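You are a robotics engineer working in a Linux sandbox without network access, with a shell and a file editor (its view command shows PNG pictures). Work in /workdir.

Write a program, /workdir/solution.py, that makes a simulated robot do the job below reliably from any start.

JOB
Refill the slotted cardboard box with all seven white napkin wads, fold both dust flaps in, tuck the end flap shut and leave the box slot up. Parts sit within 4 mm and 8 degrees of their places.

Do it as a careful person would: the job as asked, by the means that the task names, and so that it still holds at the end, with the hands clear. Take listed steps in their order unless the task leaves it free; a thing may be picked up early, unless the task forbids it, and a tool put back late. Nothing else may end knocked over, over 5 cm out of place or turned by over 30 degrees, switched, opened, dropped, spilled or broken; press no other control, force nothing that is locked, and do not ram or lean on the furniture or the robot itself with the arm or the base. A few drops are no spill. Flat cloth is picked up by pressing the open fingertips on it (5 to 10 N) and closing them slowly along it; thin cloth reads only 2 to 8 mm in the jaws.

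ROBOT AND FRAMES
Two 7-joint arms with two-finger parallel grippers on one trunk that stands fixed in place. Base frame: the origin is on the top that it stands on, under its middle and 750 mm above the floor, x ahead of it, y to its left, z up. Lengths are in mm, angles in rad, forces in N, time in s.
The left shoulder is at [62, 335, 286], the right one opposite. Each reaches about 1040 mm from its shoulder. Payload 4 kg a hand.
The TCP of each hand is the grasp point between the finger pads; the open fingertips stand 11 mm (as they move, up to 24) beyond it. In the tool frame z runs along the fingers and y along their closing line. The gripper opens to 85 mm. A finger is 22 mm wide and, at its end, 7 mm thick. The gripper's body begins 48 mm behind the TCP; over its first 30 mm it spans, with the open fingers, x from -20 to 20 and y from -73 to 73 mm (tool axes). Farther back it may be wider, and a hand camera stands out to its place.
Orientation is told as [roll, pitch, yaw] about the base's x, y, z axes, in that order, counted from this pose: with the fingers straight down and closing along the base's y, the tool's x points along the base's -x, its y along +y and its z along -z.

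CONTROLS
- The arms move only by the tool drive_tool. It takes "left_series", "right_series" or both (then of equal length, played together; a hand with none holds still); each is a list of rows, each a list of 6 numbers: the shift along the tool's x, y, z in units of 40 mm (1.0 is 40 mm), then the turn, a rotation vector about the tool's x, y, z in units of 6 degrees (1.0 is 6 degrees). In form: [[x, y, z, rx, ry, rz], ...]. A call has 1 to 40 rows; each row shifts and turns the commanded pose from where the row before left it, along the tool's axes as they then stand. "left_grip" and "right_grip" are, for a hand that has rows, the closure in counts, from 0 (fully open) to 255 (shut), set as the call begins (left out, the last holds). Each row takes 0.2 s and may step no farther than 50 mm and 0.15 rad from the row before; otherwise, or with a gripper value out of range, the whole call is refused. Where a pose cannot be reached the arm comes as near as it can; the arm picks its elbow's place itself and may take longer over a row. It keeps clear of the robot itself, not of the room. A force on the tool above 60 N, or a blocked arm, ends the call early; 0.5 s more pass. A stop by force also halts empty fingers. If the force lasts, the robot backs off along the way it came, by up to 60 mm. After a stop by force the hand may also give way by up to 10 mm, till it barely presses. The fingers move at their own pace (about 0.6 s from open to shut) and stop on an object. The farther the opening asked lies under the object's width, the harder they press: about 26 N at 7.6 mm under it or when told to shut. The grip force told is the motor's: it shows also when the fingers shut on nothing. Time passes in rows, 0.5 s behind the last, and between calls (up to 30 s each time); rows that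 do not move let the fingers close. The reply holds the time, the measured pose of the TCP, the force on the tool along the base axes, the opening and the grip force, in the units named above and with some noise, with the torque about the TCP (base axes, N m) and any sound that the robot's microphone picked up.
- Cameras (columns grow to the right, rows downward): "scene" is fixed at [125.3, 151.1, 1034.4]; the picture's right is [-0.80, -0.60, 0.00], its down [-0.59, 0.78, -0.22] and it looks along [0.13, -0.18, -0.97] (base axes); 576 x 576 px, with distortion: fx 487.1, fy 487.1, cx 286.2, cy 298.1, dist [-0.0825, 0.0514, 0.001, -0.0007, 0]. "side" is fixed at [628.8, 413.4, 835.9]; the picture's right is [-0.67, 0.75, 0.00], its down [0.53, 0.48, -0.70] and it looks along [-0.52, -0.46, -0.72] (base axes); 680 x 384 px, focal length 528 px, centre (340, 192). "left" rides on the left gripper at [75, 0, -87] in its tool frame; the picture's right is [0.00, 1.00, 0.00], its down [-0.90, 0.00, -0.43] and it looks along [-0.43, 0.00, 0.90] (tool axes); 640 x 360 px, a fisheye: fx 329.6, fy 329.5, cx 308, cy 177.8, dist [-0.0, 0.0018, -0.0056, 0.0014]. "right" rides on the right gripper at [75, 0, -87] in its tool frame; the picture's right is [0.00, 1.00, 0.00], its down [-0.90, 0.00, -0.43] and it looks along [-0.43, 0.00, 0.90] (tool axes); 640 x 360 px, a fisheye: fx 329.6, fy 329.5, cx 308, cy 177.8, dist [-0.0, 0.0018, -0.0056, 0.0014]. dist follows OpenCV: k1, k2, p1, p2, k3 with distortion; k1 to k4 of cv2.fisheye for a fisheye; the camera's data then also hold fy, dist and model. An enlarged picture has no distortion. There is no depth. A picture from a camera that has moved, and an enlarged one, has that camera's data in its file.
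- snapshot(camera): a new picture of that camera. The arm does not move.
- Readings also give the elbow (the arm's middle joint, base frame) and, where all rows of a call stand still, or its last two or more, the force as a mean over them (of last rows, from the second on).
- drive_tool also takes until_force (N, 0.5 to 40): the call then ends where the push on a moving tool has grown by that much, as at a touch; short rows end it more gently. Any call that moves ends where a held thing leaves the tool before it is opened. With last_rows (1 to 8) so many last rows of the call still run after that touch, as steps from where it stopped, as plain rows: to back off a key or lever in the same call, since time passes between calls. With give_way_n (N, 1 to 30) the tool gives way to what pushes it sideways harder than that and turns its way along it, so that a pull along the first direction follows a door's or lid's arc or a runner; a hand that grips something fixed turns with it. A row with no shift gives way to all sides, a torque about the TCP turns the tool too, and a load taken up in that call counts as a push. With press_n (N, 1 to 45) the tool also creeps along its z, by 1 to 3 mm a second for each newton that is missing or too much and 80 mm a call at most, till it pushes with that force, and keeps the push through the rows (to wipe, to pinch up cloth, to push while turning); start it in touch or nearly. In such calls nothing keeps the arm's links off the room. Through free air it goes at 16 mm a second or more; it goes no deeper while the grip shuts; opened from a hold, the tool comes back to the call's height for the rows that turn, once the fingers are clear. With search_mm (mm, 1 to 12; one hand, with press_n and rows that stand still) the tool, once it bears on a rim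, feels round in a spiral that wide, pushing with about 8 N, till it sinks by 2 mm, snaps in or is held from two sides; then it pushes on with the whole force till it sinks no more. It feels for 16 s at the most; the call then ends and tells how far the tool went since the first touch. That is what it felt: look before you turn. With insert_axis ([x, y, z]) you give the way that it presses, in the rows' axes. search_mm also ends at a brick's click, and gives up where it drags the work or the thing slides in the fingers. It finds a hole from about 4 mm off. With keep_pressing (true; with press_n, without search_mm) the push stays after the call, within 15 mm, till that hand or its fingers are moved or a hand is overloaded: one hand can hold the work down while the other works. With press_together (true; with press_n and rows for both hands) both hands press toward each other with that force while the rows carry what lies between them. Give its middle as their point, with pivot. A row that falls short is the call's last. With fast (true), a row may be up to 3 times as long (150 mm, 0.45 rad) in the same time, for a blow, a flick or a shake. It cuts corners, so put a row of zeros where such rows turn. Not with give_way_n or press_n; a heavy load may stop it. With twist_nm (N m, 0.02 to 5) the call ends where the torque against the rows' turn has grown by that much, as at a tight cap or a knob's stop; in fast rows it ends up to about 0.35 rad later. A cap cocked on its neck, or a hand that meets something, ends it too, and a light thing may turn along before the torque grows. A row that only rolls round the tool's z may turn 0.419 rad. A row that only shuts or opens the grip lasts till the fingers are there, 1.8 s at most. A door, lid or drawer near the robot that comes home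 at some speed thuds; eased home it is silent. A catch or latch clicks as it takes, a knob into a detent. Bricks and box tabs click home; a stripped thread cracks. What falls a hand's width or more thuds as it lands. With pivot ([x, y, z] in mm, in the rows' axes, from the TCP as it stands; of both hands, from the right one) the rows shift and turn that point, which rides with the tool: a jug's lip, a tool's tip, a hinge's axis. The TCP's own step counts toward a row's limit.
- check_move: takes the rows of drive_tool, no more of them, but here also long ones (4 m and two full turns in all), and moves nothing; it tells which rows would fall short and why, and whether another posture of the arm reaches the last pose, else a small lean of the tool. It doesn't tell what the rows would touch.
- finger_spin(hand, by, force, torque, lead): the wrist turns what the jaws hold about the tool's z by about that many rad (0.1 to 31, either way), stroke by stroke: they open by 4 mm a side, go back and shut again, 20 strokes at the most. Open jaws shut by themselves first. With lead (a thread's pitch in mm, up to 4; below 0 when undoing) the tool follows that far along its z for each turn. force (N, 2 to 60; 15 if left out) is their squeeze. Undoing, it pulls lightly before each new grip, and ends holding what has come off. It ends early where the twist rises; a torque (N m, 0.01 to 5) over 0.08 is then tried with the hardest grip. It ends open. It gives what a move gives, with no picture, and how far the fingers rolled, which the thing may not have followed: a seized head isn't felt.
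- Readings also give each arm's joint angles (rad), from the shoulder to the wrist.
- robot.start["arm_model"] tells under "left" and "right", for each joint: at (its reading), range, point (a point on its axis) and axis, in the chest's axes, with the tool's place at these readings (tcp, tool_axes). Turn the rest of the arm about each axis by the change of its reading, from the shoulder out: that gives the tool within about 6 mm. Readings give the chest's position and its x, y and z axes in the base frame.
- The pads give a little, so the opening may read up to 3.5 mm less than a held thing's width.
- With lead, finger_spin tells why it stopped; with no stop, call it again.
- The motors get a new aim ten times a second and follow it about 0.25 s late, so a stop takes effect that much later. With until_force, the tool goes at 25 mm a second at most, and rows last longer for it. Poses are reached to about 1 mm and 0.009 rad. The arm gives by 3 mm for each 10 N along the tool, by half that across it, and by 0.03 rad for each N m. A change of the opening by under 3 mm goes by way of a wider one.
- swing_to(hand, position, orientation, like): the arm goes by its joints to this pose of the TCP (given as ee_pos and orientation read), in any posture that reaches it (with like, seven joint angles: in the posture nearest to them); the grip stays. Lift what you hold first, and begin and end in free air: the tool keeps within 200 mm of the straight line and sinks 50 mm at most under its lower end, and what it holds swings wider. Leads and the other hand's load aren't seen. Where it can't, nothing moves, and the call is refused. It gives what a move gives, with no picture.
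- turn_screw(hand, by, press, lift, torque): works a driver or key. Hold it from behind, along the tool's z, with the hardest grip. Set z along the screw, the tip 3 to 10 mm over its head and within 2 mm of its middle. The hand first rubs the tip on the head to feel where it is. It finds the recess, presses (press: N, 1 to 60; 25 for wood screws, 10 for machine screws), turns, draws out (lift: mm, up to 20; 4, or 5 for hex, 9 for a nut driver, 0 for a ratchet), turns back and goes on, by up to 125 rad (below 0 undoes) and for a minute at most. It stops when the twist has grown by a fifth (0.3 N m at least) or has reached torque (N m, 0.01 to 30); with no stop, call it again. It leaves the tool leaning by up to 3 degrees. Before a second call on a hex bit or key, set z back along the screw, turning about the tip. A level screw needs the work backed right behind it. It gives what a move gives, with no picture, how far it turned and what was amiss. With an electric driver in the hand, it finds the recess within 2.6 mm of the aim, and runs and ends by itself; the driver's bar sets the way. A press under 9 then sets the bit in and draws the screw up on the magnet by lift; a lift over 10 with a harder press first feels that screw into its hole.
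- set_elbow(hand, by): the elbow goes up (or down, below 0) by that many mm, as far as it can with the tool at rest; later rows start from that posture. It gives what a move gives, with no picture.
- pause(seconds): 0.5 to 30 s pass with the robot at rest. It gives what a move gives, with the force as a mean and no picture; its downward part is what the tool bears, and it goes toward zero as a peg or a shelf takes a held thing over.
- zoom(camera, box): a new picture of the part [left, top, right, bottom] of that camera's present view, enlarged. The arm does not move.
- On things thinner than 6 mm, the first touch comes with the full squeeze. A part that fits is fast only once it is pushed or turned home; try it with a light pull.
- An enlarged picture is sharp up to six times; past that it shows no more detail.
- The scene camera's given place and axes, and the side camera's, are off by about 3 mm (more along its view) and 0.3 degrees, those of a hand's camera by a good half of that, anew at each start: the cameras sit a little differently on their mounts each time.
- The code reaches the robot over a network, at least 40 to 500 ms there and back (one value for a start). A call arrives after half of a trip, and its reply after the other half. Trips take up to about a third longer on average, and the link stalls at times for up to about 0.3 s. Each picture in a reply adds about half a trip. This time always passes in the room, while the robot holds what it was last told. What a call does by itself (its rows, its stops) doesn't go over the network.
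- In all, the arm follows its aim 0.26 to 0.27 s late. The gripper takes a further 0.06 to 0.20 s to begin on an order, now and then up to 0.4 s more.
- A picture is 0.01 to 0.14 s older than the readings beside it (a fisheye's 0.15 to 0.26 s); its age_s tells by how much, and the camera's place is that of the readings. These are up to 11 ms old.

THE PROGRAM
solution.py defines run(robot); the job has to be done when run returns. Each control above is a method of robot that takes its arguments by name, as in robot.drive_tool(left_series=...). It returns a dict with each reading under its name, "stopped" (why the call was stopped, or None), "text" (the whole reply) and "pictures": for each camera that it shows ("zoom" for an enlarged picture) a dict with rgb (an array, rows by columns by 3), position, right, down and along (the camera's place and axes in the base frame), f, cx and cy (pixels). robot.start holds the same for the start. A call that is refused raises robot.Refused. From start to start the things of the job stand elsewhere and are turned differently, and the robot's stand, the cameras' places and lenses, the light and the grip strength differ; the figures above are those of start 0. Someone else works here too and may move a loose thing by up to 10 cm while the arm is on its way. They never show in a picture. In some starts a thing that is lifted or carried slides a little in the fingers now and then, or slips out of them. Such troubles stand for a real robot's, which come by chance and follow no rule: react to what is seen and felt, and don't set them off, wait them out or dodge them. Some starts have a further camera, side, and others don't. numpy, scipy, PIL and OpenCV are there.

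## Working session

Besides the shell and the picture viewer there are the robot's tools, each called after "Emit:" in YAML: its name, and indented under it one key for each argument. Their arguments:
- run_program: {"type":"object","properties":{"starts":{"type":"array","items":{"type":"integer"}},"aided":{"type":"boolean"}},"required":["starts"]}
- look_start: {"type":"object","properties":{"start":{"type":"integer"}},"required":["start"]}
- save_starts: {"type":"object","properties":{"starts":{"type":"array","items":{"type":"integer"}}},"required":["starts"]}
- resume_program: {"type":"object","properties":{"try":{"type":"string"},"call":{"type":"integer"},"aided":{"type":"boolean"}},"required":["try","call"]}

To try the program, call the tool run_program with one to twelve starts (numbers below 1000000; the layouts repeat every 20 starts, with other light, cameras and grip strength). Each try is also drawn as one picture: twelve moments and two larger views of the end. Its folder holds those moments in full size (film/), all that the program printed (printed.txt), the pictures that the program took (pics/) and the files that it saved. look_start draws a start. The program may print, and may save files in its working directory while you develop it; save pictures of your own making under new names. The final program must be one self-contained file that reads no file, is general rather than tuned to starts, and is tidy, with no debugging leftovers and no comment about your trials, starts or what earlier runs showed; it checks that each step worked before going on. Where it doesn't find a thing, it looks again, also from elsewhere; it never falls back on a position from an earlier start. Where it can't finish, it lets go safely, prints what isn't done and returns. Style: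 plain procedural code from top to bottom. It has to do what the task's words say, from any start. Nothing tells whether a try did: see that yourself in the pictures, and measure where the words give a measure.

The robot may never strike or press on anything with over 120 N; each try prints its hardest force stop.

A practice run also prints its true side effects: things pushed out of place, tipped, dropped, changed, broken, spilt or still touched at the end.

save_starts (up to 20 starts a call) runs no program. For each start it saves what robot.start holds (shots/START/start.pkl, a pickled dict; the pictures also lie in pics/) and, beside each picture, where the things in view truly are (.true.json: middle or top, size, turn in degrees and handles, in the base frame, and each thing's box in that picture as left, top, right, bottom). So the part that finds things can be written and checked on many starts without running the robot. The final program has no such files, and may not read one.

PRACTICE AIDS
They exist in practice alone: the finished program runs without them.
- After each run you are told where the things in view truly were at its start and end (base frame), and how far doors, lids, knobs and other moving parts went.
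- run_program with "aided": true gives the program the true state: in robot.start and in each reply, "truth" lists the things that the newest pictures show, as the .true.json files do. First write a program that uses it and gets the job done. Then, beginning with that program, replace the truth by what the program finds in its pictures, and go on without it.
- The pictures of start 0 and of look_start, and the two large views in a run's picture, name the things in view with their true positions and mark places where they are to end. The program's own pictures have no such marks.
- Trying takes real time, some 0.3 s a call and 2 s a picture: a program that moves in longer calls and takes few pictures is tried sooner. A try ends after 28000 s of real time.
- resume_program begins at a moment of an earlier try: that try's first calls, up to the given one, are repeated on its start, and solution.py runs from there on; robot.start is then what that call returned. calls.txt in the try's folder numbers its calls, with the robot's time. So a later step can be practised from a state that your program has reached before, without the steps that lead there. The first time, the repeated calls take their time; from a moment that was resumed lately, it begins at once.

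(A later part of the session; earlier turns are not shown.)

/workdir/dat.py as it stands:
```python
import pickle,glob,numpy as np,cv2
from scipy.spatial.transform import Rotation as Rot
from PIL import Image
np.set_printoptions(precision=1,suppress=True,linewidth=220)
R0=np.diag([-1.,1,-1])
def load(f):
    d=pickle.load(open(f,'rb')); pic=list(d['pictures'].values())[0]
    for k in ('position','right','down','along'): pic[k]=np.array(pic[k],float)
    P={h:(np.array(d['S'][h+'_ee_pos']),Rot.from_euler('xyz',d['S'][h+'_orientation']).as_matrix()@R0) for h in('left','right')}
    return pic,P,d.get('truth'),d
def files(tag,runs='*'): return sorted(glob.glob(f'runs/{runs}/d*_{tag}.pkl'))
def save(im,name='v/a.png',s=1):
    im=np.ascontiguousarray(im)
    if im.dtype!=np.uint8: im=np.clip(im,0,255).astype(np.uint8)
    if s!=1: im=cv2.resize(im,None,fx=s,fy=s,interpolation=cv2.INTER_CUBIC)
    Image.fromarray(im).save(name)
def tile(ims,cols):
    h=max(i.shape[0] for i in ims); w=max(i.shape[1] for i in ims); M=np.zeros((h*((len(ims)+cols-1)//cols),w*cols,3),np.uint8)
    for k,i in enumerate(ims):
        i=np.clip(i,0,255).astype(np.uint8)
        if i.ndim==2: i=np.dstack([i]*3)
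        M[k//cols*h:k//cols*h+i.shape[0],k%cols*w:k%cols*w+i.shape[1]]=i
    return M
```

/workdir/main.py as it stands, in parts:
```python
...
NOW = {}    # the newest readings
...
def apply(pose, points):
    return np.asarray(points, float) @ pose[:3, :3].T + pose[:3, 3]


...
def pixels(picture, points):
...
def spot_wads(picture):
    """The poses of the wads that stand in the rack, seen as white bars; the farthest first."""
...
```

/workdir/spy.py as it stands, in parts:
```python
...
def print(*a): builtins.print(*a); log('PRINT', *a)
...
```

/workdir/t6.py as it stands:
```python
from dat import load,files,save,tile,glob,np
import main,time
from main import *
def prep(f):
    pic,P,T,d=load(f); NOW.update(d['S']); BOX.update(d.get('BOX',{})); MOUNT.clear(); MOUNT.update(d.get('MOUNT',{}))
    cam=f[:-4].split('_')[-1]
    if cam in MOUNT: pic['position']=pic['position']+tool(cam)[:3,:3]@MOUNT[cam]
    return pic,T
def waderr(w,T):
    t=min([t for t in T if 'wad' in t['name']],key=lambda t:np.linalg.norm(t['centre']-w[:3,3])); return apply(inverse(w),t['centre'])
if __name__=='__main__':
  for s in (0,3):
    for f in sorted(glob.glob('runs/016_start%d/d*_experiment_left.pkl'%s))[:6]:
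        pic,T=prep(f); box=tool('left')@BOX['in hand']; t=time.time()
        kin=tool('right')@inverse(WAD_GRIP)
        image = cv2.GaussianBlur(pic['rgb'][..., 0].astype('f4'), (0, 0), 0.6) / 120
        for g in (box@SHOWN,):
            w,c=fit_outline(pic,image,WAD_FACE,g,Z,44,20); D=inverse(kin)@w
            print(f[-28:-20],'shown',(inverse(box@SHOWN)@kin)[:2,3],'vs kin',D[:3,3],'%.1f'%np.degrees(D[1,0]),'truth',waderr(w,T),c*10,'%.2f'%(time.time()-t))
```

Emit:
run_program:
  starts: [20,21,22,23,24,25,26,27,28,29,30,31]
  aided: true

```text
start 20: the program ran to its end; ended at 437 s after 217 calls; force stops 0; side effects: none; picture: runs/023_start20/film.png
truly, at the start (base frame, mm): slotted cardboard box middle [180.0, 81.0, 41.0], turned 88.0 degrees; white napkin wad middle [388.0, -145.0, 61.0], turned 92.0 degrees; white napkin wad middle [346.0, -147.0, 61.0], turned 92.0 degrees; white napkin wad middle [304.0, -148.0, 61.0], turned 92.0 degrees; white napkin wad middle [262.0, -149.0, 61.0], turned 92.0 degrees; white napkin wad middle [220.0, -156.0, 61.0], turned 91.0 degrees; white napkin wad middle [178.0, -153.0, 61.0], turned 92.0 degrees; white napkin wad middle [136.0, -152.0, 61.0], turned 92.0 degrees; front dust flap middle [244.0, -27.0, 39.0], turned to 111.6 degrees (shut 0.0, open 120.0); tuck tab middle [175.0, -77.0, 47.0], turned to 41.9 degrees (shut 0.0, open 80.0); box end flap middle [176.0, -43.0, 21.0], turned to 60.5 degrees (shut 0.0, open 90.0); wooden peg rack middle [262.0, -149.0, 28.0], turned 92.0 degrees; rear dust flap middle [109.0, -22.0, 39.0], turned to 111.7 degrees (shut 0.0, open 120.0)
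truly, at the end (base frame, mm): slotted cardboard box middle [181.0, 84.0, 41.0], turned 88.0 degrees; white napkin wad middle [173.0, 97.0, 6.0], turned -92.0 degrees; white napkin wad middle [190.0, 97.0, 40.0], turned -92.0 degrees; white napkin wad middle [190.0, 97.0, 57.0], turned -92.0 degrees; white napkin wad middle [190.0, 97.0, 15.0], turned -92.0 degrees; white napkin wad middle [173.0, 97.0, 23.0], turned -92.0 degrees; white napkin wad middle [188.0, 97.0, 31.0], turned -92.0 degrees; white napkin wad middle [184.0, 97.0, 48.0], turned -92.0 degrees; tuck tab middle [178.0, 2.0, 79.0], turned to 3.1 degrees (shut 0.0, open 80.0); box end flap middle [178.0, -6.0, 42.0], turned to -0.0 degrees (shut 0.0, open 90.0); front dust flap middle [221.0, -6.0, 39.0], turned to 1.5 degrees (shut 0.0, open 120.0); rear dust flap middle [134.0, -3.0, 39.0], turned to 1.5 degrees (shut 0.0, open 120.0); wooden peg rack middle [265.0, -149.0, 28.0], turned 93.0 degrees; artificial rose bunch middle [-157.0, 195.0, 129.0], turned 90.0 degrees; flower pot middle [-178.0, 172.0, 40.0], turned 102.0 degrees
truly, parts that move: front dust flap turns from 0 (shut) to 120 (open) degrees: 111.6 at the start, -0.2 to 111.6 on the way, 1.5 at the end; tuck tab turns from 0 (shut) to 80 (open) degrees: 41.9 at the start, -20.2 to 44.9 on the way, 3.1 at the end; box end flap turns from 0 (shut) to 90 (open) degrees: 60.5 at the start, -0 to 74.9 on the way, -0 at the end; rear dust flap turns from 0 (shut) to 120 (open) degrees: 111.7 at the start, 0.1 to 111.7 on the way, 1.5 at the end
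The box is filled, shut and lies slot up.

start 21: the program ran to its end; ended at 369 s after 181 calls; force stops 0; side effects: none; picture: runs/023_start21/film.png
truly, at the start (base frame, mm): slotted cardboard box middle [180.0, 80.0, 41.0], turned 88.0 degrees; white napkin wad middle [402.0, -305.0, 61.0], turned 77.0 degrees; white napkin wad middle [361.0, -295.0, 61.0], turned 77.0 degrees; white napkin wad middle [320.0, -286.0, 61.0], turned 77.0 degrees; white napkin wad middle [279.0, -276.0, 61.0], turned 77.0 degrees; white napkin wad middle [238.0, -267.0, 61.0], turned 77.0 degrees; white napkin wad middle [197.0, -257.0, 61.0], turned 77.0 degrees; white napkin wad middle [156.0, -248.0, 61.0], turned 77.0 degrees; front dust flap middle [243.0, -28.0, 39.0], turned to 111.0 degrees (shut 0.0, open 120.0); wooden peg rack middle [279.0, -276.0, 28.0], turned 77.0 degrees; tuck tab middle [174.0, -78.0, 46.0], turned to 45.0 degrees (shut 0.0, open 80.0)
truly, at the end (base frame, mm): slotted cardboard box middle [181.0, 82.0, 41.0], turned 88.0 degrees; white napkin wad middle [182.0, 95.0, 6.0], turned -92.0 degrees; white napkin wad middle [173.0, 95.0, 15.0], turned -92.0 degrees; white napkin wad middle [189.0, 95.0, 23.0], turned -92.0 degrees; white napkin wad middle [187.0, 95.0, 31.0], turned -92.0 degrees; white napkin wad middle [181.0, 95.0, 40.0], turned -92.0 degrees; white napkin wad middle [190.0, 94.0, 48.0], turned -92.0 degrees; white napkin wad middle [182.0, 95.0, 57.0], turned -92.0 degrees; tuck tab middle [178.0, 0.0, 79.0], turned to 3.1 degrees (shut 0.0, open 80.0); box end flap middle [178.0, -9.0, 42.0], turned to -0.0 degrees (shut 0.0, open 90.0); front dust flap middle [221.0, -8.0, 39.0], turned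 to 1.5 degrees (shut 0.0, open 120.0); rear dust flap middle [134.0, -5.0, 39.0], turned to 1.5 degrees (shut 0.0, open 120.0); artificial rose bunch middle [-157.0, 195.0, 129.0], turned 90.0 degrees; wooden peg rack middle [288.0, -278.0, 28.0], turned 78.0 degrees; flower pot middle [-178.0, 172.0, 40.0], turned 102.0 degrees
truly, parts that move: front dust flap turns from 0 (shut) to 120 (open) degrees: 111 at the start, 0.7 to 111 on the way, 1.5 at the end; tuck tab turns from 0 (shut) to 80 (open) degrees: 45 at the start, -24.8 to 45 on the way, 3.1 at the end; rear dust flap turns from 0 (shut) to 120 (open) degrees: 111.1 at the start, -0.7 to 111.1 on the way, 1.5 at the end; box end flap turns from 0 (shut) to 90 (open) degrees: 61.4 at the start, -0 to 75.1 on the way, -0 at the end
The box is filled, shut and lies slot up.

start 22: the program ran to its end; ended at 444 s after 182 calls; force stops 0; side effects: none; picture: runs/023_start22/film.png
truly, at the start (base frame, mm): slotted cardboard box middle [180.0, 80.0, 41.0], turned 88.0 degrees; white napkin wad middle [394.0, -223.0, 61.0], turned 86.0 degrees; white napkin wad middle [352.0, -220.0, 61.0], turned 86.0 degrees; white napkin wad middle [310.0, -217.0, 61.0], turned 86.0 degrees; white napkin wad middle [268.0, -214.0, 61.0], turned 86.0 degrees; white napkin wad middle [226.0, -211.0, 61.0], turned 86.0 degrees; white napkin wad middle [184.0, -208.0, 61.0], turned 86.0 degrees; white napkin wad middle [143.0, -205.0, 61.0], turned 86.0 degrees; wooden peg rack middle [268.0, -214.0, 28.0], turned 86.0 degrees; front dust flap middle [243.0, -28.0, 39.0], turned to 111.0 degrees (shut 0.0, open 120.0); tuck tab middle [174.0, -79.0, 46.0], turned to 45.0 degrees (shut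 0.0, open 80.0)
truly, at the end (base frame, mm): slotted cardboard box middle [183.0, 83.0, 41.0], turned 88.0 degrees; white napkin wad middle [192.0, 96.0, 6.0], turned -92.0 degrees; white napkin wad middle [174.0, 96.0, 15.0], turned -92.0 degrees; white napkin wad middle [176.0, 96.0, 23.0], turned -92.0 degrees; white napkin wad middle [192.0, 96.0, 31.0], turned -92.0 degrees; white napkin wad middle [192.0, 96.0, 40.0], turned -92.0 degrees; white napkin wad middle [190.0, 96.0, 48.0], turned -92.0 degrees; white napkin wad middle [190.0, 96.0, 57.0], turned -92.0 degrees; tuck tab middle [180.0, 1.0, 79.0], turned to 3.1 degrees (shut 0.0, open 80.0); box end flap middle [180.0, -7.0, 42.0], turned to -0.0 degrees (shut 0.0, open 90.0); front dust flap middle [223.0, -6.0, 39.0], turned to 1.5 degrees (shut 0.0, open 120.0); rear dust flap middle [136.0, -4.0, 39.0], turned to 1.5 degrees (shut 0.0, open 120.0); artificial rose bunch middle [-156.0, 195.0, 129.0], turned 90.0 degrees; wooden peg rack middle [278.0, -215.0, 28.0], turned 87.0 degrees; flower pot middle [-178.0, 172.0, 40.0], turned 102.0 degrees
truly, parts that move: front dust flap turns from 0 (shut) to 120 (open) degrees: 111 at the start, 0.3 to 111 on the way, 1.5 at the end; tuck tab turns from 0 (shut) to 80 (open) degrees: 45 at the start, -19.4 to 45 on the way, 3.1 at the end; rear dust flap turns from 0 (shut) to 120 (open) degrees: 111.1 at the start, 1.5 to 111.1 on the way, 1.5 at the end; box end flap turns from 0 (shut) to 90 (open) degrees: 61.4 at the start, -0 to 74.9 on the way, -0 at the end
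The box is filled, shut and lies slot up.

start 23: the program ran to its end; ended at 386 s after 185 calls; force stops 0; side effects: none; picture: runs/023_start23/film.png
truly, at the start (base frame, mm): slotted cardboard box middle [230.0, 80.0, 41.0], turned 88.0 degrees; white napkin wad middle [455.0, -184.0, 61.0], turned 87.0 degrees; white napkin wad middle [413.0, -181.0, 61.0], turned 87.0 degrees; white napkin wad middle [371.0, -179.0, 61.0], turned 87.0 degrees; white napkin wad middle [329.0, -177.0, 61.0], turned 87.0 degrees; white napkin wad middle [287.0, -175.0, 61.0], turned 87.0 degrees; white napkin wad middle [245.0, -173.0, 61.0], turned 87.0 degrees; white napkin wad middle [204.0, -170.0, 61.0], turned 87.0 degrees; wooden peg rack middle [329.0, -177.0, 28.0], turned 87.0 degrees; front dust flap middle [293.0, -28.0, 39.0], turned to 111.0 degrees (shut 0.0, open 120.0); tuck tab middle [224.0, -79.0, 46.0], turned to 45.0 degrees (shut 0.0, open 80.0); box end flap middle [225.0, -44.0, 20.0], turned to 61.4 degrees (shut 0.0, open 90.0); rear dust flap middle [159.0, -23.0, 39.0], turned to 111.1 degrees (shut 0.0, open 120.0)
truly, at the end (base frame, mm): slotted cardboard box middle [231.0, 85.0, 41.0], turned 88.0 degrees; white napkin wad middle [239.0, 97.0, 6.0], turned -92.0 degrees; white napkin wad middle [240.0, 97.0, 15.0], turned -92.0 degrees; white napkin wad middle [240.0, 97.0, 23.0], turned -92.0 degrees; white napkin wad middle [228.0, 98.0, 31.0], turned -92.0 degrees; white napkin wad middle [234.0, 98.0, 57.0], turned -92.0 degrees; white napkin wad middle [238.0, 97.0, 40.0], turned -92.0 degrees; white napkin wad middle [239.0, 97.0, 48.0], turned -92.0 degrees; tuck tab middle [228.0, 3.0, 79.0],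 turned to 3.1 degrees (shut 0.0, open 80.0); box end flap middle [228.0, -6.0, 42.0], turned to -0.0 degrees (shut 0.0, open 90.0); front dust flap middle [271.0, -5.0, 39.0], turned to 1.5 degrees (shut 0.0, open 120.0); rear dust flap middle [184.0, -2.0, 39.0], turned to 1.5 degrees (shut 0.0, open 120.0); artificial rose bunch middle [-106.0, 195.0, 129.0], turned 90.0 degrees; wooden peg rack middle [344.0, -177.0, 28.0], turned 88.0 degrees; flower pot middle [-128.0, 172.0, 40.0], turned 102.0 degrees
truly, parts that move: front dust flap turns from 0 (shut) to 120 (open) degrees: 111 at the start, -4.8 to 111 on the way, 1.5 at the end; tuck tab turns from 0 (shut) to 80 (open) degrees: 45 at the start, -27.4 to 45 on the way, 3.1 at the end; box end flap turns from 0 (shut) to 90 (open) degrees: 61.4 at the start, -0 to 75 on the way, -0 at the end; rear dust flap turns from 0 (shut) to 120 (open) degrees: 111.1 at the start, -5.5 to 111.1 on the way, 1.5 at the end
The box is filled, shut and lies slot up.

start 24: the program ran to its end; ended at 400 s after 206 calls; force stops 0; side effects: none; picture: runs/023_start24/film.png
truly, at the start (base frame, mm): slotted cardboard box middle [180.0, 80.0, 41.0], turned 88.0 degrees; white napkin wad middle [399.0, -204.0, 61.0], turned 89.0 degrees; white napkin wad middle [357.0, -203.0, 61.0], turned 89.0 degrees; white napkin wad middle [315.0, -203.0, 61.0], turned 89.0 degrees; white napkin wad middle [273.0, -202.0, 61.0], turned 89.0 degrees; white napkin wad middle [231.0, -201.0, 61.0], turned 89.0 degrees; white napkin wad middle [189.0, -201.0, 61.0], turned 89.0 degrees; white napkin wad middle [147.0, -200.0, 61.0], turned 89.0 degrees; wooden peg rack middle [273.0, -202.0, 28.0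], turned 89.0 degrees; front dust flap middle [243.0, -28.0, 39.0], turned to 111.0 degrees (shut 0.0, open 120.0); tuck tab middle [174.0, -79.0, 46.0], turned to 45.0 degrees (shut 0.0, open 80.0)
truly, at the end (base frame, mm): slotted cardboard box middle [178.0, 83.0, 41.0], turned 87.0 degrees; white napkin wad middle [171.0, 97.0, 6.0], turned -93.0 degrees; white napkin wad middle [173.0, 97.0, 15.0], turned -93.0 degrees; white napkin wad middle [172.0, 97.0, 23.0], turned -93.0 degrees; white napkin wad middle [181.0, 96.0, 31.0], turned -93.0 degrees; white napkin wad middle [187.0, 96.0, 57.0], turned -93.0 degrees; white napkin wad middle [184.0, 96.0, 40.0], turned -93.0 degrees; white napkin wad middle [181.0, 96.0, 48.0], turned -93.0 degrees; tuck tab middle [175.0, 1.0, 79.0], turned to 3.1 degrees (shut 0.0, open 80.0); front dust flap middle [218.0, -7.0, 39.0], turned to 1.5 degrees (shut 0.0, open 120.0); box end flap middle [174.0, -7.0, 42.0], turned to -0.0 degrees (shut 0.0, open 90.0); rear dust flap middle [131.0, -3.0, 39.0], turned to 1.5 degrees (shut 0.0, open 120.0); artificial rose bunch middle [-156.0, 195.0, 129.0], turned 90.0 degrees; wooden peg rack middle [284.0, -201.0, 28.0], turned 89.0 degrees; flower pot middle [-178.0, 172.0, 40.0], turned 102.0 degrees
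truly, parts that move: front dust flap turns from 0 (shut) to 120 (open) degrees: 111 at the start, 1.5 to 111 on the way, 1.5 at the end; tuck tab turns from 0 (shut) to 80 (open) degrees: 45 at the start, -21 to 45 on the way, 3.1 at the end; rear dust flap turns from 0 (shut) to 120 (open) degrees: 111.1 at the start, 1.5 to 111.1 on the way, 1.5 at the end; box end flap turns from 0 (shut) to 90 (open) degrees: 61.4 at the start, -0 to 74.9 on the way, -0 at the end
The box is filled, shut and lies slot up.

start 25: the program ran to its end; ended at 381 s after 180 calls; force stops 0; side effects: none; picture: runs/023_start25/film.png
truly, at the start (base frame, mm): slotted cardboard box middle [180.0, 80.0, 41.0], turned 88.0 degrees; white napkin wad middle [416.0, -255.0, 61.0], turned 89.0 degrees; white napkin wad middle [374.0, -255.0, 61.0], turned 89.0 degrees; white napkin wad middle [332.0, -254.0, 61.0], turned 89.0 degrees; white napkin wad middle [290.0, -254.0, 61.0], turned 89.0 degrees; white napkin wad middle [248.0, -254.0, 61.0], turned 89.0 degrees; white napkin wad middle [206.0, -253.0, 61.0], turned 89.0 degrees; white napkin wad middle [164.0, -253.0, 61.0], turned 89.0 degrees; wooden peg rack middle [290.0, -254.0, 28.0], turned 89.0 degrees; front dust flap middle [243.0, -28.0, 39.0], turned to 111.0 degrees (shut 0.0, open 120.0)
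truly, at the end (base frame, mm): slotted cardboard box middle [182.0, 79.0, 41.0], turned 88.0 degrees; white napkin wad middle [191.0, 92.0, 6.0], turned -92.0 degrees; white napkin wad middle [188.0, 92.0, 15.0], turned -92.0 degrees; white napkin wad middle [182.0, 92.0, 23.0], turned -92.0 degrees; white napkin wad middle [186.0, 92.0, 31.0], turned -92.0 degrees; white napkin wad middle [190.0, 92.0, 40.0], turned -92.0 degrees; white napkin wad middle [186.0, 92.0, 48.0], turned -92.0 degrees; white napkin wad middle [179.0, 92.0, 57.0], turned -92.0 degrees; tuck tab middle [180.0, -3.0, 79.0], turned to 3.1 degrees (shut 0.0, open 80.0); box end flap middle [179.0, -11.0, 42.0], turned to -0.0 degrees (shut 0.0, open 90.0); front dust flap middle [223.0, -11.0, 39.0], turned to 1.5 degrees (shut 0.0, open 120.0); rear dust flap middle [136.0, -8.0, 39.0], turned to 1.5 degrees (shut 0.0, open 120.0); artificial rose bunch middle [-157.0, 195.0, 129.0], turned 90.0 degrees; wooden peg rack middle [296.0, -254.0, 28.0], turned 90.0 degrees; flower pot middle [-178.0, 172.0, 40.0], turned 102.0 degrees
truly, parts that move: front dust flap turns from 0 (shut) to 120 (open) degrees: 111 at the start, 1.4 to 111 on the way, 1.5 at the end; rear dust flap turns from 0 (shut) to 120 (open) degrees: 111.1 at the start, 1.1 to 111.1 on the way, 1.5 at the end; box end flap turns from 0 (shut) to 90 (open) degrees: 61.4 at the start, -0 to 75 on the way, -0 at the end; tuck tab turns from 0 (shut) to 80 (open) degrees: 45 at the start, -20.9 to 45 on the way, 3.1 at the end
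The box is filled, shut and lies slot up.

start 26: the program ran to its end; ended at 415 s after 182 calls; force stops 0; side effects: none; picture: runs/023_start26/film.png
truly, at the start (base frame, mm): slotted cardboard box middle [230.0, 30.0, 41.0], turned 88.0 degrees; white napkin wad middle [437.0, -290.0, 61.0], turned 85.0 degrees; white napkin wad middle [395.0, -287.0, 61.0], turned 85.0 degrees; white napkin wad middle [353.0, -283.0, 61.0], turned 85.0 degrees; white napkin wad middle [311.0, -280.0, 61.0], turned 85.0 degrees; white napkin wad middle [269.0, -276.0, 61.0], turned 85.0 degrees; white napkin wad middle [227.0, -272.0, 61.0], turned 85.0 degrees; white napkin wad middle [185.0, -269.0, 61.0], turned 85.0 degrees; front dust flap middle [294.0, -78.0, 39.0], turned to 111.0 degrees (shut 0.0, open 120.0); tuck tab middle [224.0, -128.0, 46.0], turned to 45.0 degrees (shut 0.0, open 80.0); box end flap middle [226.0, -94.0, 20.0], turned to 61.4 degrees (shut 0.0, open 90.0)
truly, at the end (base frame, mm): slotted cardboard box middle [231.0, 30.0, 41.0], turned 88.0 degrees; white napkin wad middle [223.0, 44.0, 6.0], turned -92.0 degrees; white napkin wad middle [239.0, 43.0, 15.0], turned -92.0 degrees; white napkin wad middle [230.0, 44.0, 23.0], turned -92.0 degrees; white napkin wad middle [230.0, 44.0, 31.0], turned -92.0 degrees; white napkin wad middle [240.0, 43.0, 40.0], turned -92.0 degrees; white napkin wad middle [223.0, 44.0, 48.0], turned -92.0 degrees; white napkin wad middle [229.0, 44.0, 57.0], turned -92.0 degrees; tuck tab middle [227.0, -52.0, 79.0], turned to 3.1 degrees (shut 0.0, open 80.0); box end flap middle [227.0, -60.0, 42.0], turned to -0.0 degrees (shut 0.0, open 90.0); front dust flap middle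 [271.0, -59.0, 39.0], turned to 1.5 degrees (shut 0.0, open 120.0); rear dust flap middle [184.0, -56.0, 39.0], turned to 1.5 degrees (shut 0.0, open 120.0); artificial rose bunch middle [-106.0, 145.0, 129.0], turned 90.0 degrees; wooden peg rack middle [335.0, -282.0, 28.0], turned 86.0 degrees; flower pot middle [-128.0, 122.0, 40.0], turned 102.0 degrees
truly, parts that move: front dust flap turns from 0 (shut) to 120 (open) degrees: 111 at the start, 0.3 to 111 on the way, 1.5 at the end; tuck tab turns from 0 (shut) to 80 (open) degrees: 45 at the start, -26.2 to 45 on the way, 3.1 at the end; box end flap turns from 0 (shut) to 90 (open) degrees: 61.4 at the start, -0 to 74.9 on the way, -0 at the end; rear dust flap turns from 0 (shut) to 120 (open) degrees: 111.1 at the start, -1 to 111.1 on the way, 1.5 at the end
The box is filled, shut and lies slot up.

start 27: the program ran to its end; ended at 311 s after 176 calls; force stops 0; side effects: none; picture: runs/023_start27/film.png
truly, at the start (base frame, mm): slotted cardboard box middle [230.0, 80.0, 41.0], turned 88.0 degrees; white napkin wad middle [457.0, -179.0, 61.0], turned 97.0 degrees; white napkin wad middle [416.0, -184.0, 61.0], turned 97.0 degrees; white napkin wad middle [374.0, -189.0, 61.0], turned 97.0 degrees; white napkin wad middle [332.0, -194.0, 61.0], turned 97.0 degrees; white napkin wad middle [291.0, -198.0, 61.0], turned 97.0 degrees; white napkin wad middle [249.0, -203.0, 61.0], turned 97.0 degrees; white napkin wad middle [207.0, -208.0, 61.0], turned 97.0 degrees; front dust flap middle [293.0, -28.0, 39.0], turned to 111.0 degrees (shut 0.0, open 120.0); wooden peg rack middle [332.0, -194.0, 28.0], turned 97.0 degrees; tuck tab middle [224.0, -79.0, 46.0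], turned to 45.0 degrees (shut 0.0, open 80.0); box end flap middle [225.0, -44.0, 20.0], turned to 61.4 degrees (shut 0.0, open 90.0); rear dust flap middle [159.0, -23.0, 39.0], turned to 111.1 degrees (shut 0.0, open 120.0)
truly, at the end (base frame, mm): slotted cardboard box middle [230.0, 82.0, 41.0], turned 88.0 degrees; white napkin wad middle [239.0, 95.0, 6.0], turned -92.0 degrees; white napkin wad middle [222.0, 95.0, 15.0], turned -92.0 degrees; white napkin wad middle [430.0, -179.0, 60.0], turned 98.0 degrees; white napkin wad middle [236.0, 95.0, 48.0], turned -92.0 degrees; white napkin wad middle [240.0, 95.0, 23.0], turned -92.0 degrees; white napkin wad middle [239.0, 95.0, 32.0], turned -92.0 degrees; white napkin wad middle [239.0, 95.0, 40.0], turned -92.0 degrees; front dust flap middle [291.0, -27.0, 39.0], turned to 106.1 degrees (shut 0.0, open 120.0); rear dust flap middle [160.0, -21.0, 39.0], turned to 106.1 degrees (shut 0.0, open 120.0); box end flap middle [225.0, -44.0, 17.0], turned to 66.0 degrees (shut 0.0, open 90.0); tuck tab middle [223.0, -80.0, 40.0], turned to 44.9 degrees (shut 0.0, open 80.0); artificial rose bunch middle [-106.0, 195.0, 129.0], turned 90.0 degrees; wooden peg rack middle [336.0, -193.0, 28.0], turned 98.0 degrees; flower pot middle [-128.0, 172.0, 40.0], turned 102.0 degrees
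truly, parts that move: front dust flap turns from 0 (shut) to 120 (open) degrees: 111 at the start, 106.1 to 111 on the way, 106.1 at the end; tuck tab turns from 0 (shut) to 80 (open) degrees: 45 at the start, 44.9 to 45 on the way, 44.9 at the end; box end flap turns from 0 (shut) to 90 (open) degrees: 61.4 at the start, 61.4 to 66 on the way, 66 at the end; rear dust flap turns from 0 (shut) to 120 (open) degrees: 111.1 at the start, 106.1 to 111.1 on the way, 106.1 at the end
Stopped: no further wad was found standing in the rack. Not done: filling the box, folding the dust flaps, tucking the end flap, leaving the box slot up.

start 28: the program ran to its end; ended at 392 s after 182 calls; force stops 0; side effects: none; picture: runs/023_start28/film.png
truly, at the start (base frame, mm): slotted cardboard box middle [180.0, 80.0, 41.0], turned 88.0 degrees; white napkin wad middle [401.0, -240.0, 61.0], turned 80.0 degrees; white napkin wad middle [360.0, -233.0, 61.0], turned 80.0 degrees; white napkin wad middle [318.0, -226.0, 61.0], turned 80.0 degrees; white napkin wad middle [277.0, -219.0, 61.0], turned 80.0 degrees; white napkin wad middle [236.0, -212.0, 61.0], turned 80.0 degrees; white napkin wad middle [194.0, -205.0, 61.0], turned 80.0 degrees; white napkin wad middle [153.0, -198.0, 61.0], turned 80.0 degrees; front dust flap middle [243.0, -28.0, 39.0], turned to 111.0 degrees (shut 0.0, open 120.0); wooden peg rack middle [277.0, -219.0, 28.0], turned 80.0 degrees; tuck tab middle [174.0, -78.0, 46.0], turned to 45.0 degrees (shut 0.0, open 80.0); box end flap middle [176.0, -44.0, 20.0], turned to 61.4 degrees (shut 0.0, open 90.0)
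truly, at the end (base frame, mm): slotted cardboard box middle [180.0, 80.0, 41.0], turned 88.0 degrees; white napkin wad middle [186.0, 93.0, 6.0], turned -92.0 degrees; white napkin wad middle [189.0, 93.0, 15.0], turned -92.0 degrees; white napkin wad middle [189.0, 93.0, 23.0], turned -92.0 degrees; white napkin wad middle [183.0, 93.0, 31.0], turned -92.0 degrees; white napkin wad middle [181.0, 93.0, 40.0], turned -92.0 degrees; white napkin wad middle [175.0, 93.0, 48.0], turned -92.0 degrees; white napkin wad middle [188.0, 93.0, 57.0], turned -92.0 degrees; tuck tab middle [177.0, -2.0, 79.0], turned to 3.1 degrees (shut 0.0, open 80.0); box end flap middle [177.0, -10.0, 42.0], turned to -0.0 degrees (shut 0.0, open 90.0); front dust flap middle [220.0, -10.0, 39.0], turned to 1.5 degrees (shut 0.0, open 120.0); rear dust flap middle [133.0, -7.0, 39.0], turned to 1.5 degrees (shut 0.0, open 120.0); artificial rose bunch middle [-157.0, 195.0, 129.0], turned 90.0 degrees; wooden peg rack middle [288.0, -221.0, 28.0], turned 82.0 degrees; flower pot middle [-178.0, 172.0, 40.0], turned 102.0 degrees
truly, parts that move: front dust flap turns from 0 (shut) to 120 (open) degrees: 111 at the start, 1.5 to 111 on the way, 1.5 at the end; tuck tab turns from 0 (shut) to 80 (open) degrees: 45 at the start, -18.2 to 45 on the way, 3.1 at the end; box end flap turns from 0 (shut) to 90 (open) degrees: 61.4 at the start, -0 to 74.9 on the way, -0 at the end; rear dust flap turns from 0 (shut) to 120 (open) degrees: 111.1 at the start, 0.4 to 111.1 on the way, 1.5 at the end
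The box is filled, shut and lies slot up.

start 29: the program ran to its end; ended at 420 s after 194 calls; force stops 0; side effects: none; picture: runs/023_start29/film.png
truly, at the start (base frame, mm): slotted cardboard box middle [230.0, 30.0, 41.0], turned 88.0 degrees; white napkin wad middle [416.0, -321.0, 61.0], turned 66.0 degrees; white napkin wad middle [377.0, -304.0, 61.0], turned 66.0 degrees; white napkin wad middle [339.0, -287.0, 61.0], turned 66.0 degrees; white napkin wad middle [300.0, -270.0, 61.0], turned 66.0 degrees; white napkin wad middle [262.0, -253.0, 61.0], turned 66.0 degrees; white napkin wad middle [224.0, -236.0, 61.0], turned 66.0 degrees; white napkin wad middle [185.0, -219.0, 61.0], turned 66.0 degrees; front dust flap middle [294.0, -78.0, 39.0], turned to 111.0 degrees (shut 0.0, open 120.0); wooden peg rack middle [300.0, -270.0, 28.0], turned 66.0 degrees; tuck tab middle [224.0, -128.0, 46.0], turned to 45.0 degrees (shut 0.0, open 80.0); box end flap middle [226.0, -94.0, 20.0], turned to 61.4 degrees (shut 0.0, open 90.0)
truly, at the end (base frame, mm): slotted cardboard box middle [229.0, 31.0, 41.0], turned 88.0 degrees; white napkin wad middle [220.0, 44.0, 6.0], turned -92.0 degrees; white napkin wad middle [238.0, 44.0, 15.0], turned -92.0 degrees; white napkin wad middle [238.0, 44.0, 23.0], turned -92.0 degrees; white napkin wad middle [238.0, 44.0, 31.0], turned -92.0 degrees; white napkin wad middle [238.0, 44.0, 40.0], turned -92.0 degrees; white napkin wad middle [230.0, 44.0, 48.0], turned -92.0 degrees; white napkin wad middle [232.0, 44.0, 57.0], turned -92.0 degrees; tuck tab middle [227.0, -51.0, 79.0], turned to 3.1 degrees (shut 0.0, open 80.0); box end flap middle [226.0, -59.0, 42.0], turned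 to -0.0 degrees (shut 0.0, open 90.0); front dust flap middle [270.0, -58.0, 39.0], turned to 1.5 degrees (shut 0.0, open 120.0); rear dust flap middle [183.0, -56.0, 39.0], turned to 1.5 degrees (shut 0.0, open 120.0); artificial rose bunch middle [-106.0, 145.0, 129.0], turned 90.0 degrees; wooden peg rack middle [281.0, -241.0, 28.0], turned 78.0 degrees; flower pot middle [-128.0, 122.0, 40.0], turned 102.0 degrees
truly, parts that move: front dust flap turns from 0 (shut) to 120 (open) degrees: 111 at the start, 1.5 to 111 on the way, 1.5 at the end; tuck tab turns from 0 (shut) to 80 (open) degrees: 45 at the start, -25 to 45 on the way, 3.1 at the end; box end flap turns from 0 (shut) to 90 (open) degrees: 61.4 at the start, -0 to 75 on the way, -0 at the end; rear dust flap turns from 0 (shut) to 120 (open) degrees: 111.1 at the start, 1.5 to 111.1 on the way, 1.5 at the end
The box is filled, shut and lies slot up.

start 30: the program ran to its end; ended at 425 s after 181 calls; force stops 0; side effects: none; picture: runs/023_start30/film.png
truly, at the start (base frame, mm): slotted cardboard box middle [180.0, 80.0, 41.0], turned 88.0 degrees; white napkin wad middle [400.0, -278.0, 61.0], turned 78.0 degrees; white napkin wad middle [359.0, -269.0, 61.0], turned 78.0 degrees; white napkin wad middle [318.0, -261.0, 61.0], turned 78.0 degrees; white napkin wad middle [277.0, -252.0, 61.0], turned 78.0 degrees; white napkin wad middle [236.0, -244.0, 61.0], turned 78.0 degrees; white napkin wad middle [195.0, -235.0, 61.0], turned 78.0 degrees; white napkin wad middle [153.0, -227.0, 61.0], turned 78.0 degrees; front dust flap middle [243.0, -28.0, 39.0], turned to 111.0 degrees (shut 0.0, open 120.0); wooden peg rack middle [277.0, -252.0, 28.0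], turned 78.0 degrees; tuck tab middle [174.0, -79.0, 46.0], turned to 45.0 degrees (shut 0.0, open 80.0)
truly, at the end (base frame, mm): slotted cardboard box middle [180.0, 82.0, 41.0], turned 88.0 degrees; white napkin wad middle [179.0, 95.0, 6.0], turned -92.0 degrees; white napkin wad middle [171.0, 95.0, 15.0], turned -92.0 degrees; white napkin wad middle [189.0, 94.0, 23.0], turned -92.0 degrees; white napkin wad middle [187.0, 94.0, 31.0], turned -92.0 degrees; white napkin wad middle [187.0, 94.0, 40.0], turned -92.0 degrees; white napkin wad middle [189.0, 94.0, 48.0], turned -92.0 degrees; white napkin wad middle [189.0, 94.0, 57.0], turned -92.0 degrees; tuck tab middle [177.0, 0.0, 79.0], turned to 3.1 degrees (shut 0.0, open 80.0); box end flap middle [177.0, -9.0, 42.0], turned to -0.0 degrees (shut 0.0, open 90.0); front dust flap middle [220.0, -8.0, 39.0], turned to 1.5 degrees (shut 0.0, open 120.0); artificial rose bunch middle [-156.0, 195.0, 129.0], turned 90.0 degrees; wooden peg rack middle [279.0, -252.0, 28.0], turned 80.0 degrees; flower pot middle [-178.0, 172.0, 40.0], turned 102.0 degrees
truly, parts that move: front dust flap turns from 0 (shut) to 120 (open) degrees: 111 at the start, 1.1 to 111 on the way, 1.5 at the end; tuck tab turns from 0 (shut) to 80 (open) degrees: 45 at the start, -26.5 to 45 on the way, 3.1 at the end; box end flap turns from 0 (shut) to 90 (open) degrees: 61.4 at the start, -0 to 75 on the way, -0 at the end; rear dust flap turns from 0 (shut) to 120 (open) degrees: 111.1 at the start, 0.2 to 111.1 on the way, 1.5 at the end
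The box is filled, shut and lies slot up.

start 31: the program ran to its end; ended at 407 s after 190 calls; force stops 0; side effects: none; picture: runs/023_start31/film.png
truly, at the start (base frame, mm): slotted cardboard box middle [180.0, 80.0, 41.0], turned 88.0 degrees; white napkin wad middle [397.0, -167.0, 61.0], turned 87.0 degrees; white napkin wad middle [355.0, -164.0, 61.0], turned 87.0 degrees; white napkin wad middle [313.0, -161.0, 61.0], turned 87.0 degrees; white napkin wad middle [271.0, -159.0, 61.0], turned 87.0 degrees; white napkin wad middle [229.0, -156.0, 61.0], turned 87.0 degrees; white napkin wad middle [187.0, -154.0, 61.0], turned 87.0 degrees; white napkin wad middle [145.0, -153.0, 61.0], turned 87.0 degrees; front dust flap middle [244.0, -27.0, 39.0], turned to 111.5 degrees (shut 0.0, open 120.0); wooden peg rack middle [271.0, -159.0, 28.0], turned 87.0 degrees; tuck tab middle [174.0, -77.0, 47.0], turned to 42.2 degrees (shut 0.0, open 80.0); box end flap middle [175.0, -44.0, 21.0], turned to 60.7 degrees (shut 0.0, open 90.0)
truly, at the end (base frame, mm): slotted cardboard box middle [180.0, 83.0, 41.0], turned 88.0 degrees; white napkin wad middle [175.0, 96.0, 6.0], turned -92.0 degrees; white napkin wad middle [190.0, 95.0, 15.0], turned -92.0 degrees; white napkin wad middle [189.0, 95.0, 48.0], turned -92.0 degrees; white napkin wad middle [188.0, 95.0, 57.0], turned -92.0 degrees; white napkin wad middle [175.0, 96.0, 23.0], turned -92.0 degrees; white napkin wad middle [189.0, 95.0, 31.0], turned -92.0 degrees; white napkin wad middle [189.0, 95.0, 40.0], turned -92.0 degrees; tuck tab middle [177.0, 1.0, 79.0], turned to 3.1 degrees (shut 0.0, open 80.0); box end flap middle [176.0, -8.0, 42.0], turned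 to -0.0 degrees (shut 0.0, open 90.0); rear dust flap middle [133.0, -4.0, 39.0], turned to 1.5 degrees (shut 0.0, open 120.0); artificial rose bunch middle [-156.0, 195.0, 129.0], turned 90.0 degrees; wooden peg rack middle [271.0, -159.0, 28.0], turned 87.0 degrees; flower pot middle [-178.0, 172.0, 40.0], turned 102.0 degrees
truly, parts that move: front dust flap turns from 0 (shut) to 120 (open) degrees: 111.5 at the start, -4.7 to 111.5 on the way, 1.5 at the end; tuck tab turns from 0 (shut) to 80 (open) degrees: 42.2 at the start, -22 to 44.9 on the way, 3.1 at the end; box end flap turns from 0 (shut) to 90 (open) degrees: 60.7 at the start, -0 to 75 on the way, -0 at the end; rear dust flap turns from 0 (shut) to 120 (open) degrees: 111.5 at the start, 1 to 111.5 on the way, 1.5 at the end
The box is filled, shut and lies slot up.
```

```bash
cd /workdir; for s in 20 21 22 23 24 25 26 27 28 29 30 31; do echo == $s; cat runs/023_start$s/log.txt | grep -v -e PRINT -e calibrate -e grip_box | cut -c1-200; done
```

```text
== 20
176 #91 measure_held_wad off [-5.3  2.9] -3.2 err [-0.4 -0.7  0.5] yaw 0.0 888765064040302
205 #106 take_wad r [137. -96. 201.] F [ 0.6 -0.1  0. ] gap 0.0  stopped in row 9 (right hand): the held thing left the tool; the commanded pose is now the measured one 
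236 #122 measure_held_wad off [ 10.6 -25.2] 11.9 err [-0.2  0.5 -0.1] yaw 0.2 000077605040000
316 #165 measure_wad [ 308. -147.] err [ 0.3  0.  -0.5] yaw 0.0 [4.3 8.2 3.8 4.8 9.8 3.9]
335 #176 measure_held_wad off [  5.7 -18.4] 10.9 err [-0.8 -0.5  0.3] yaw 0.3 000677606050400
393 #200 end_flap_angle 45.0 bo 45 fr 17 re 17 tu 45
418 #209 seam_width 7.5 bo -0 fr 2 re 2 tu 3
428 #213 release_box l [185. 149.  90.] F [ 0.9 -0.2 -0.5] gap 47.9  stopped in row 12 (left hand): the force on the tool changed by as much as was asked; the commanded pose now l 
437 END bo -0 fr 2 re 2 tu 3 0.9 1.9 2.9 3.9 4.9 5.9 6.9
== 21
325 #163 end_flap_angle 46.0 bo 45 fr 17 re 17 tu 45
341 #169 push_tab_in r [256. 194. 215.] F [ 1.5  0.9 -0.4] gap 20.3  stopped in row 4 (right hand): the held thing left the tool; the commanded pose is now the measured one 
350 #173 seam_width 7.0 bo -0 fr 2 re 2 tu 3
369 END bo -0 fr 2 re 2 tu 3 1.0 2.1 3.0 4.1 5.1 6.1 7.0
== 22
394 #165 end_flap_angle 46.0 bo 44 fr 16 re 16 tu 45
421 #174 seam_width 7.0 bo -0 fr 2 re 2 tu 3
443 END bo -0 fr 2 re 2 tu 3 1.1 2.1 3.1 4.1 5.1 6.1 7.1
== 23
340 #167 end_flap_angle 46.0 bo 45 fr 17 re 17 tu 45
354 #172 push_tab_in r [256. 194. 218.] F [-0.4  0.4 -0.4] gap 29.5  stopped in row 6 (right hand): the held thing left the tool; the commanded pose is now the measured one 
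366 #177 seam_width 7.0 bo -0 fr 2 re 2 tu 3
385 END bo -0 fr 2 re 2 tu 3 1.1 2.0 3.1 4.0 5.1 6.1 7.1
== 24
166 #89 measure_held_wad off [  9.  -25.7] 1.5 err [-1.3 -0.4  0.2] yaw 0.2 002777606050000
194 #106 put_wad_in r [ 257. -135.  284.] F [ 0.  -0.2  0. ] gap 0.2  stopped in row 6 (right hand): the held thing left the tool; the commanded pose is now the measured one heard: thud
200 #107 put_wad_back done
304 #165 measure_held_wad off [-2.7 -0.1] -5.7 err [-0.2 -0.8 -0.8] yaw 0.6 898764073030303
358 #189 end_flap_angle 45.0 bo 44 fr 16 re 16 tu 45
382 #198 seam_width 7.0 bo -0 fr 2 re 2 tu 3
400 END bo -0 fr 2 re 2 tu 3 0.9 1.9 2.9 3.9 3.9 5.0 6.0 7.0
== 25
338 #163 end_flap_angle 46.0 bo 45 fr 17 re 17 tu 45
362 #172 seam_width 7.5 bo -0 fr 2 re 2 tu 3
381 END bo -0 fr 2 re 2 tu 3 1.0 2.0 3.0 4.0 5.1 6.1 7.0
== 26
368 #165 end_flap_angle 44.0 bo 45 fr 17 re 17 tu 45
394 #174 seam_width 7.0 bo -0 fr 2 re 2 tu 3
404 #178 release_box l [234.  96.  91.] F [ 0.3  0.4 -2.1] gap 47.9  stopped in row 12 (left hand): the force on the tool changed by as much as was asked; the commanded pose now l 
414 END bo -0 fr 2 re 2 tu 3 1.1 2.1 3.0 4.0 5.0 6.0 7.0
== 27
126 #71 measure_wad [ 292. -200.] err [ 0.8  0.  -0.7] yaw -0.2 [ 5.6  9.4  4.5  7.6 11.4  5.9]
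162 #91 measure_wad [ 252. -205.] err [ 1.5  0.  -0.4] yaw -0.8 [5.5 9.6 5.4 3.2 5.7 0. ]
279 #155 measure_wad None [3.5 7.3 0.  0.5 8.5 0.1]
292 #165 measure_wad None [ 3.8  7.4 -0.   0.6  8.5  0.1]
294 FAILED ['fill_box', 'take_wad', 'find_wad']
311 END bo 66 fr 106 re 106 tu 45 1.1 2.1 3.1 4.1 5.1 6.1
== 28
 61 #33 measure_held_wad off [  5.9 -21.3] 4.7 err [-0.9  0.8  0.2] yaw 1.6 000577606050100
348 #165 end_flap_angle 44.0 bo 45 fr 17 re 17 tu 45
372 #174 seam_width 6.5 bo -0 fr 2 re 2 tu 3
392 END bo -0 fr 2 re 2 tu 3 0.8 1.8 2.8 3.9 4.9 5.9 6.9
== 29
104 #51 measure_held_wad None 066000000000000
107 #53 measure_held_wad off [-16.6  -6.9] -4.0 err [-1.1 -0.3 -0.4] yaw 0.5 888764073630302
130 #64 measure_wad None [-0.1  0.3  0.7 -0.   3.9  6.2]
193 #95 measure_held_wad off [ 13.3 -24.3] 16.3 err [-1.2  0.5 -0.1] yaw -0.4 000056605040000
375 #177 end_flap_angle 46.0 bo 44 fr 16 re 16 tu 45
400 #186 seam_width 9.0 bo -0 fr 2 re 2 tu 3
420 END bo -0 fr 2 re 2 tu 3 1.1 2.1 3.1 4.0 5.1 6.1 7.1
== 30
375 #163 end_flap_angle 45.0 bo 45 fr 17 re 17 tu 45
393 #169 push_tab_in r [258. 194. 215.] F [0.6 0.6 0.2] gap 20.1  stopped in row 4 (right hand): the held thing left the tool; the commanded pose is now the measured one 
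403 #173 seam_width 5.5 bo -0 fr 2 tu 3
424 END bo -0 fr 2 tu 3 0.8 2.0 3.0 4.0 5.0 6.0 7.0
== 31
 29 #20 track_box moved [2.7 0.8 1.7] [ 0.  -2.2  0.3] c [ 0.2 -0.5 -0.1] hinge [ 0.9 -0.6 -0.2] gap 48.1 37.5 bo 61 fr 111 re 111 tu 43
 64 #35 measure_held_wad off [ 11.  -16.8] 10.7 err [-0.7 -0.6  0.6] yaw 0.2 000078706050200
362 #173 end_flap_angle 43.0 bo 43 fr 16 re 16 tu 45
386 #182 seam_width 7.5 bo -0 fr 2 re 2 tu 3
397 #186 release_box l [182. 147.  94.] F [-0.3 -0.8 -1.8] gap 47.9  stopped in row 11 (left hand): the force on the tool changed by as much as was asked; the commanded pose now l 
406 END bo -0 fr 2 re 2 tu 3 1.3 2.3 3.3 4.3 5.2 6.2 7.2
```

```bash
cd /workdir && python - <<'E'
from t6 import *
ims=[]
for f in sorted(glob.glob('runs/023_start27/d*find_wad*.pkl')):
    pic,T=prep(f)
    print(f[17:22],'%.0f'%NOW['time_s'],NOW['right_finger_gap'],[(*np.round(t['centre']).astype(int).tolist(),t['tilt']) for t in T if 'wad' in t['name'] and t['centre'][1]<0][:3])
    if NOW['right_finger_gap']>60 or NOW['right_finger_gap']<5 and len(ims)<3 or 'd155' in f:
        im=pic['rgb'].copy()
        for w in spot_wads(pic):
            p=pixels(pic,apply(w,[(-74,53,0),(74,53,0)])).astype(int); cv2.line(im,tuple(p[0].tolist()),tuple(p[1].tolist()),(255,0,0),1); print('   ',w[:2,3],end='')
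        print(); ims.append(im)
save(tile(ims[:4],2))
E
```

```text
d022_ 38 0.0 [(457, -179, 61, 90), (416, -184, 61, 90), (374, -189, 61, 90)]
    [ 459.  -181.4]    [ 417.2 -185.8]    [ 375.5 -190.2]    [ 334.1 -198.5]    [ 292.4 -202.9]    [ 250.4 -205.3]    [ 208.6 -209.7]
d024_ 40 23.8 [(457, -179, 61, 90), (416, -184, 61, 90), (374, -189, 61, 90)]
d042_ 75 24.7 [(414, -184, 61, 90), (372, -189, 61, 90), (331, -194, 61, 90)]
d060_ 109 24.5 [(372, -188, 61, 90), (330, -194, 61, 90), (288, -199, 61, 90)]
d069_ 124 0.0 [(427, -181, 60, 180), (333, -193, 61, 90), (291, -199, 61, 90)]
    [ 297.1 -228.6]    [ 251.5 -205.9]    [ 209.7 -210.5]
d071_ 126 23.9 [(427, -181, 60, 180), (333, -193, 61, 90), (291, -199, 61, 90)]
d073_ 127 23.9 [(427, -181, 60, 180), (333, -193, 61, 90), (291, -199, 61, 90)]
d091_ 162 24.7 [(428, -181, 60, 180), (334, -193, 61, 90), (251, -204, 61, 90)]
d093_ 164 24.7 [(428, -181, 60, 180), (334, -193, 61, 90), (251, -204, 61, 90)]
d111_ 200 24.5 [(428, -180, 60, 180), (334, -193, 61, 90), (208, -210, 61, 90)]
d129_ 235 0.0 [(428, -180, 60, 180), (334, -193, 61, 90)]
    [ 335.4 -198.7]
d131_ 237 24.1 [(428, -180, 60, 180), (334, -193, 61, 90)]
d149_ 272 0.1 [(430, -179, 60, 180)]
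d151_ 274 0.1 [(430, -179, 60, 180)]
d153_ 277 0.1 [(430, -179, 60, 180)]
d155_ 279 24.1 [(430, -179, 60, 180)]

d157_ 282 0.0 [(430, -179, 60, 180)]
d159_ 284 0.0 [(430, -179, 60, 180)]
d161_ 287 0.0 [(430, -179, 60, 180)]
d163_ 290 0.0 [(430, -179, 60, 180)]
d165_ 292 24.0 [(430, -179, 60, 180)]
d167_ 294 0.0 [(430, -179, 60, 180)]
```

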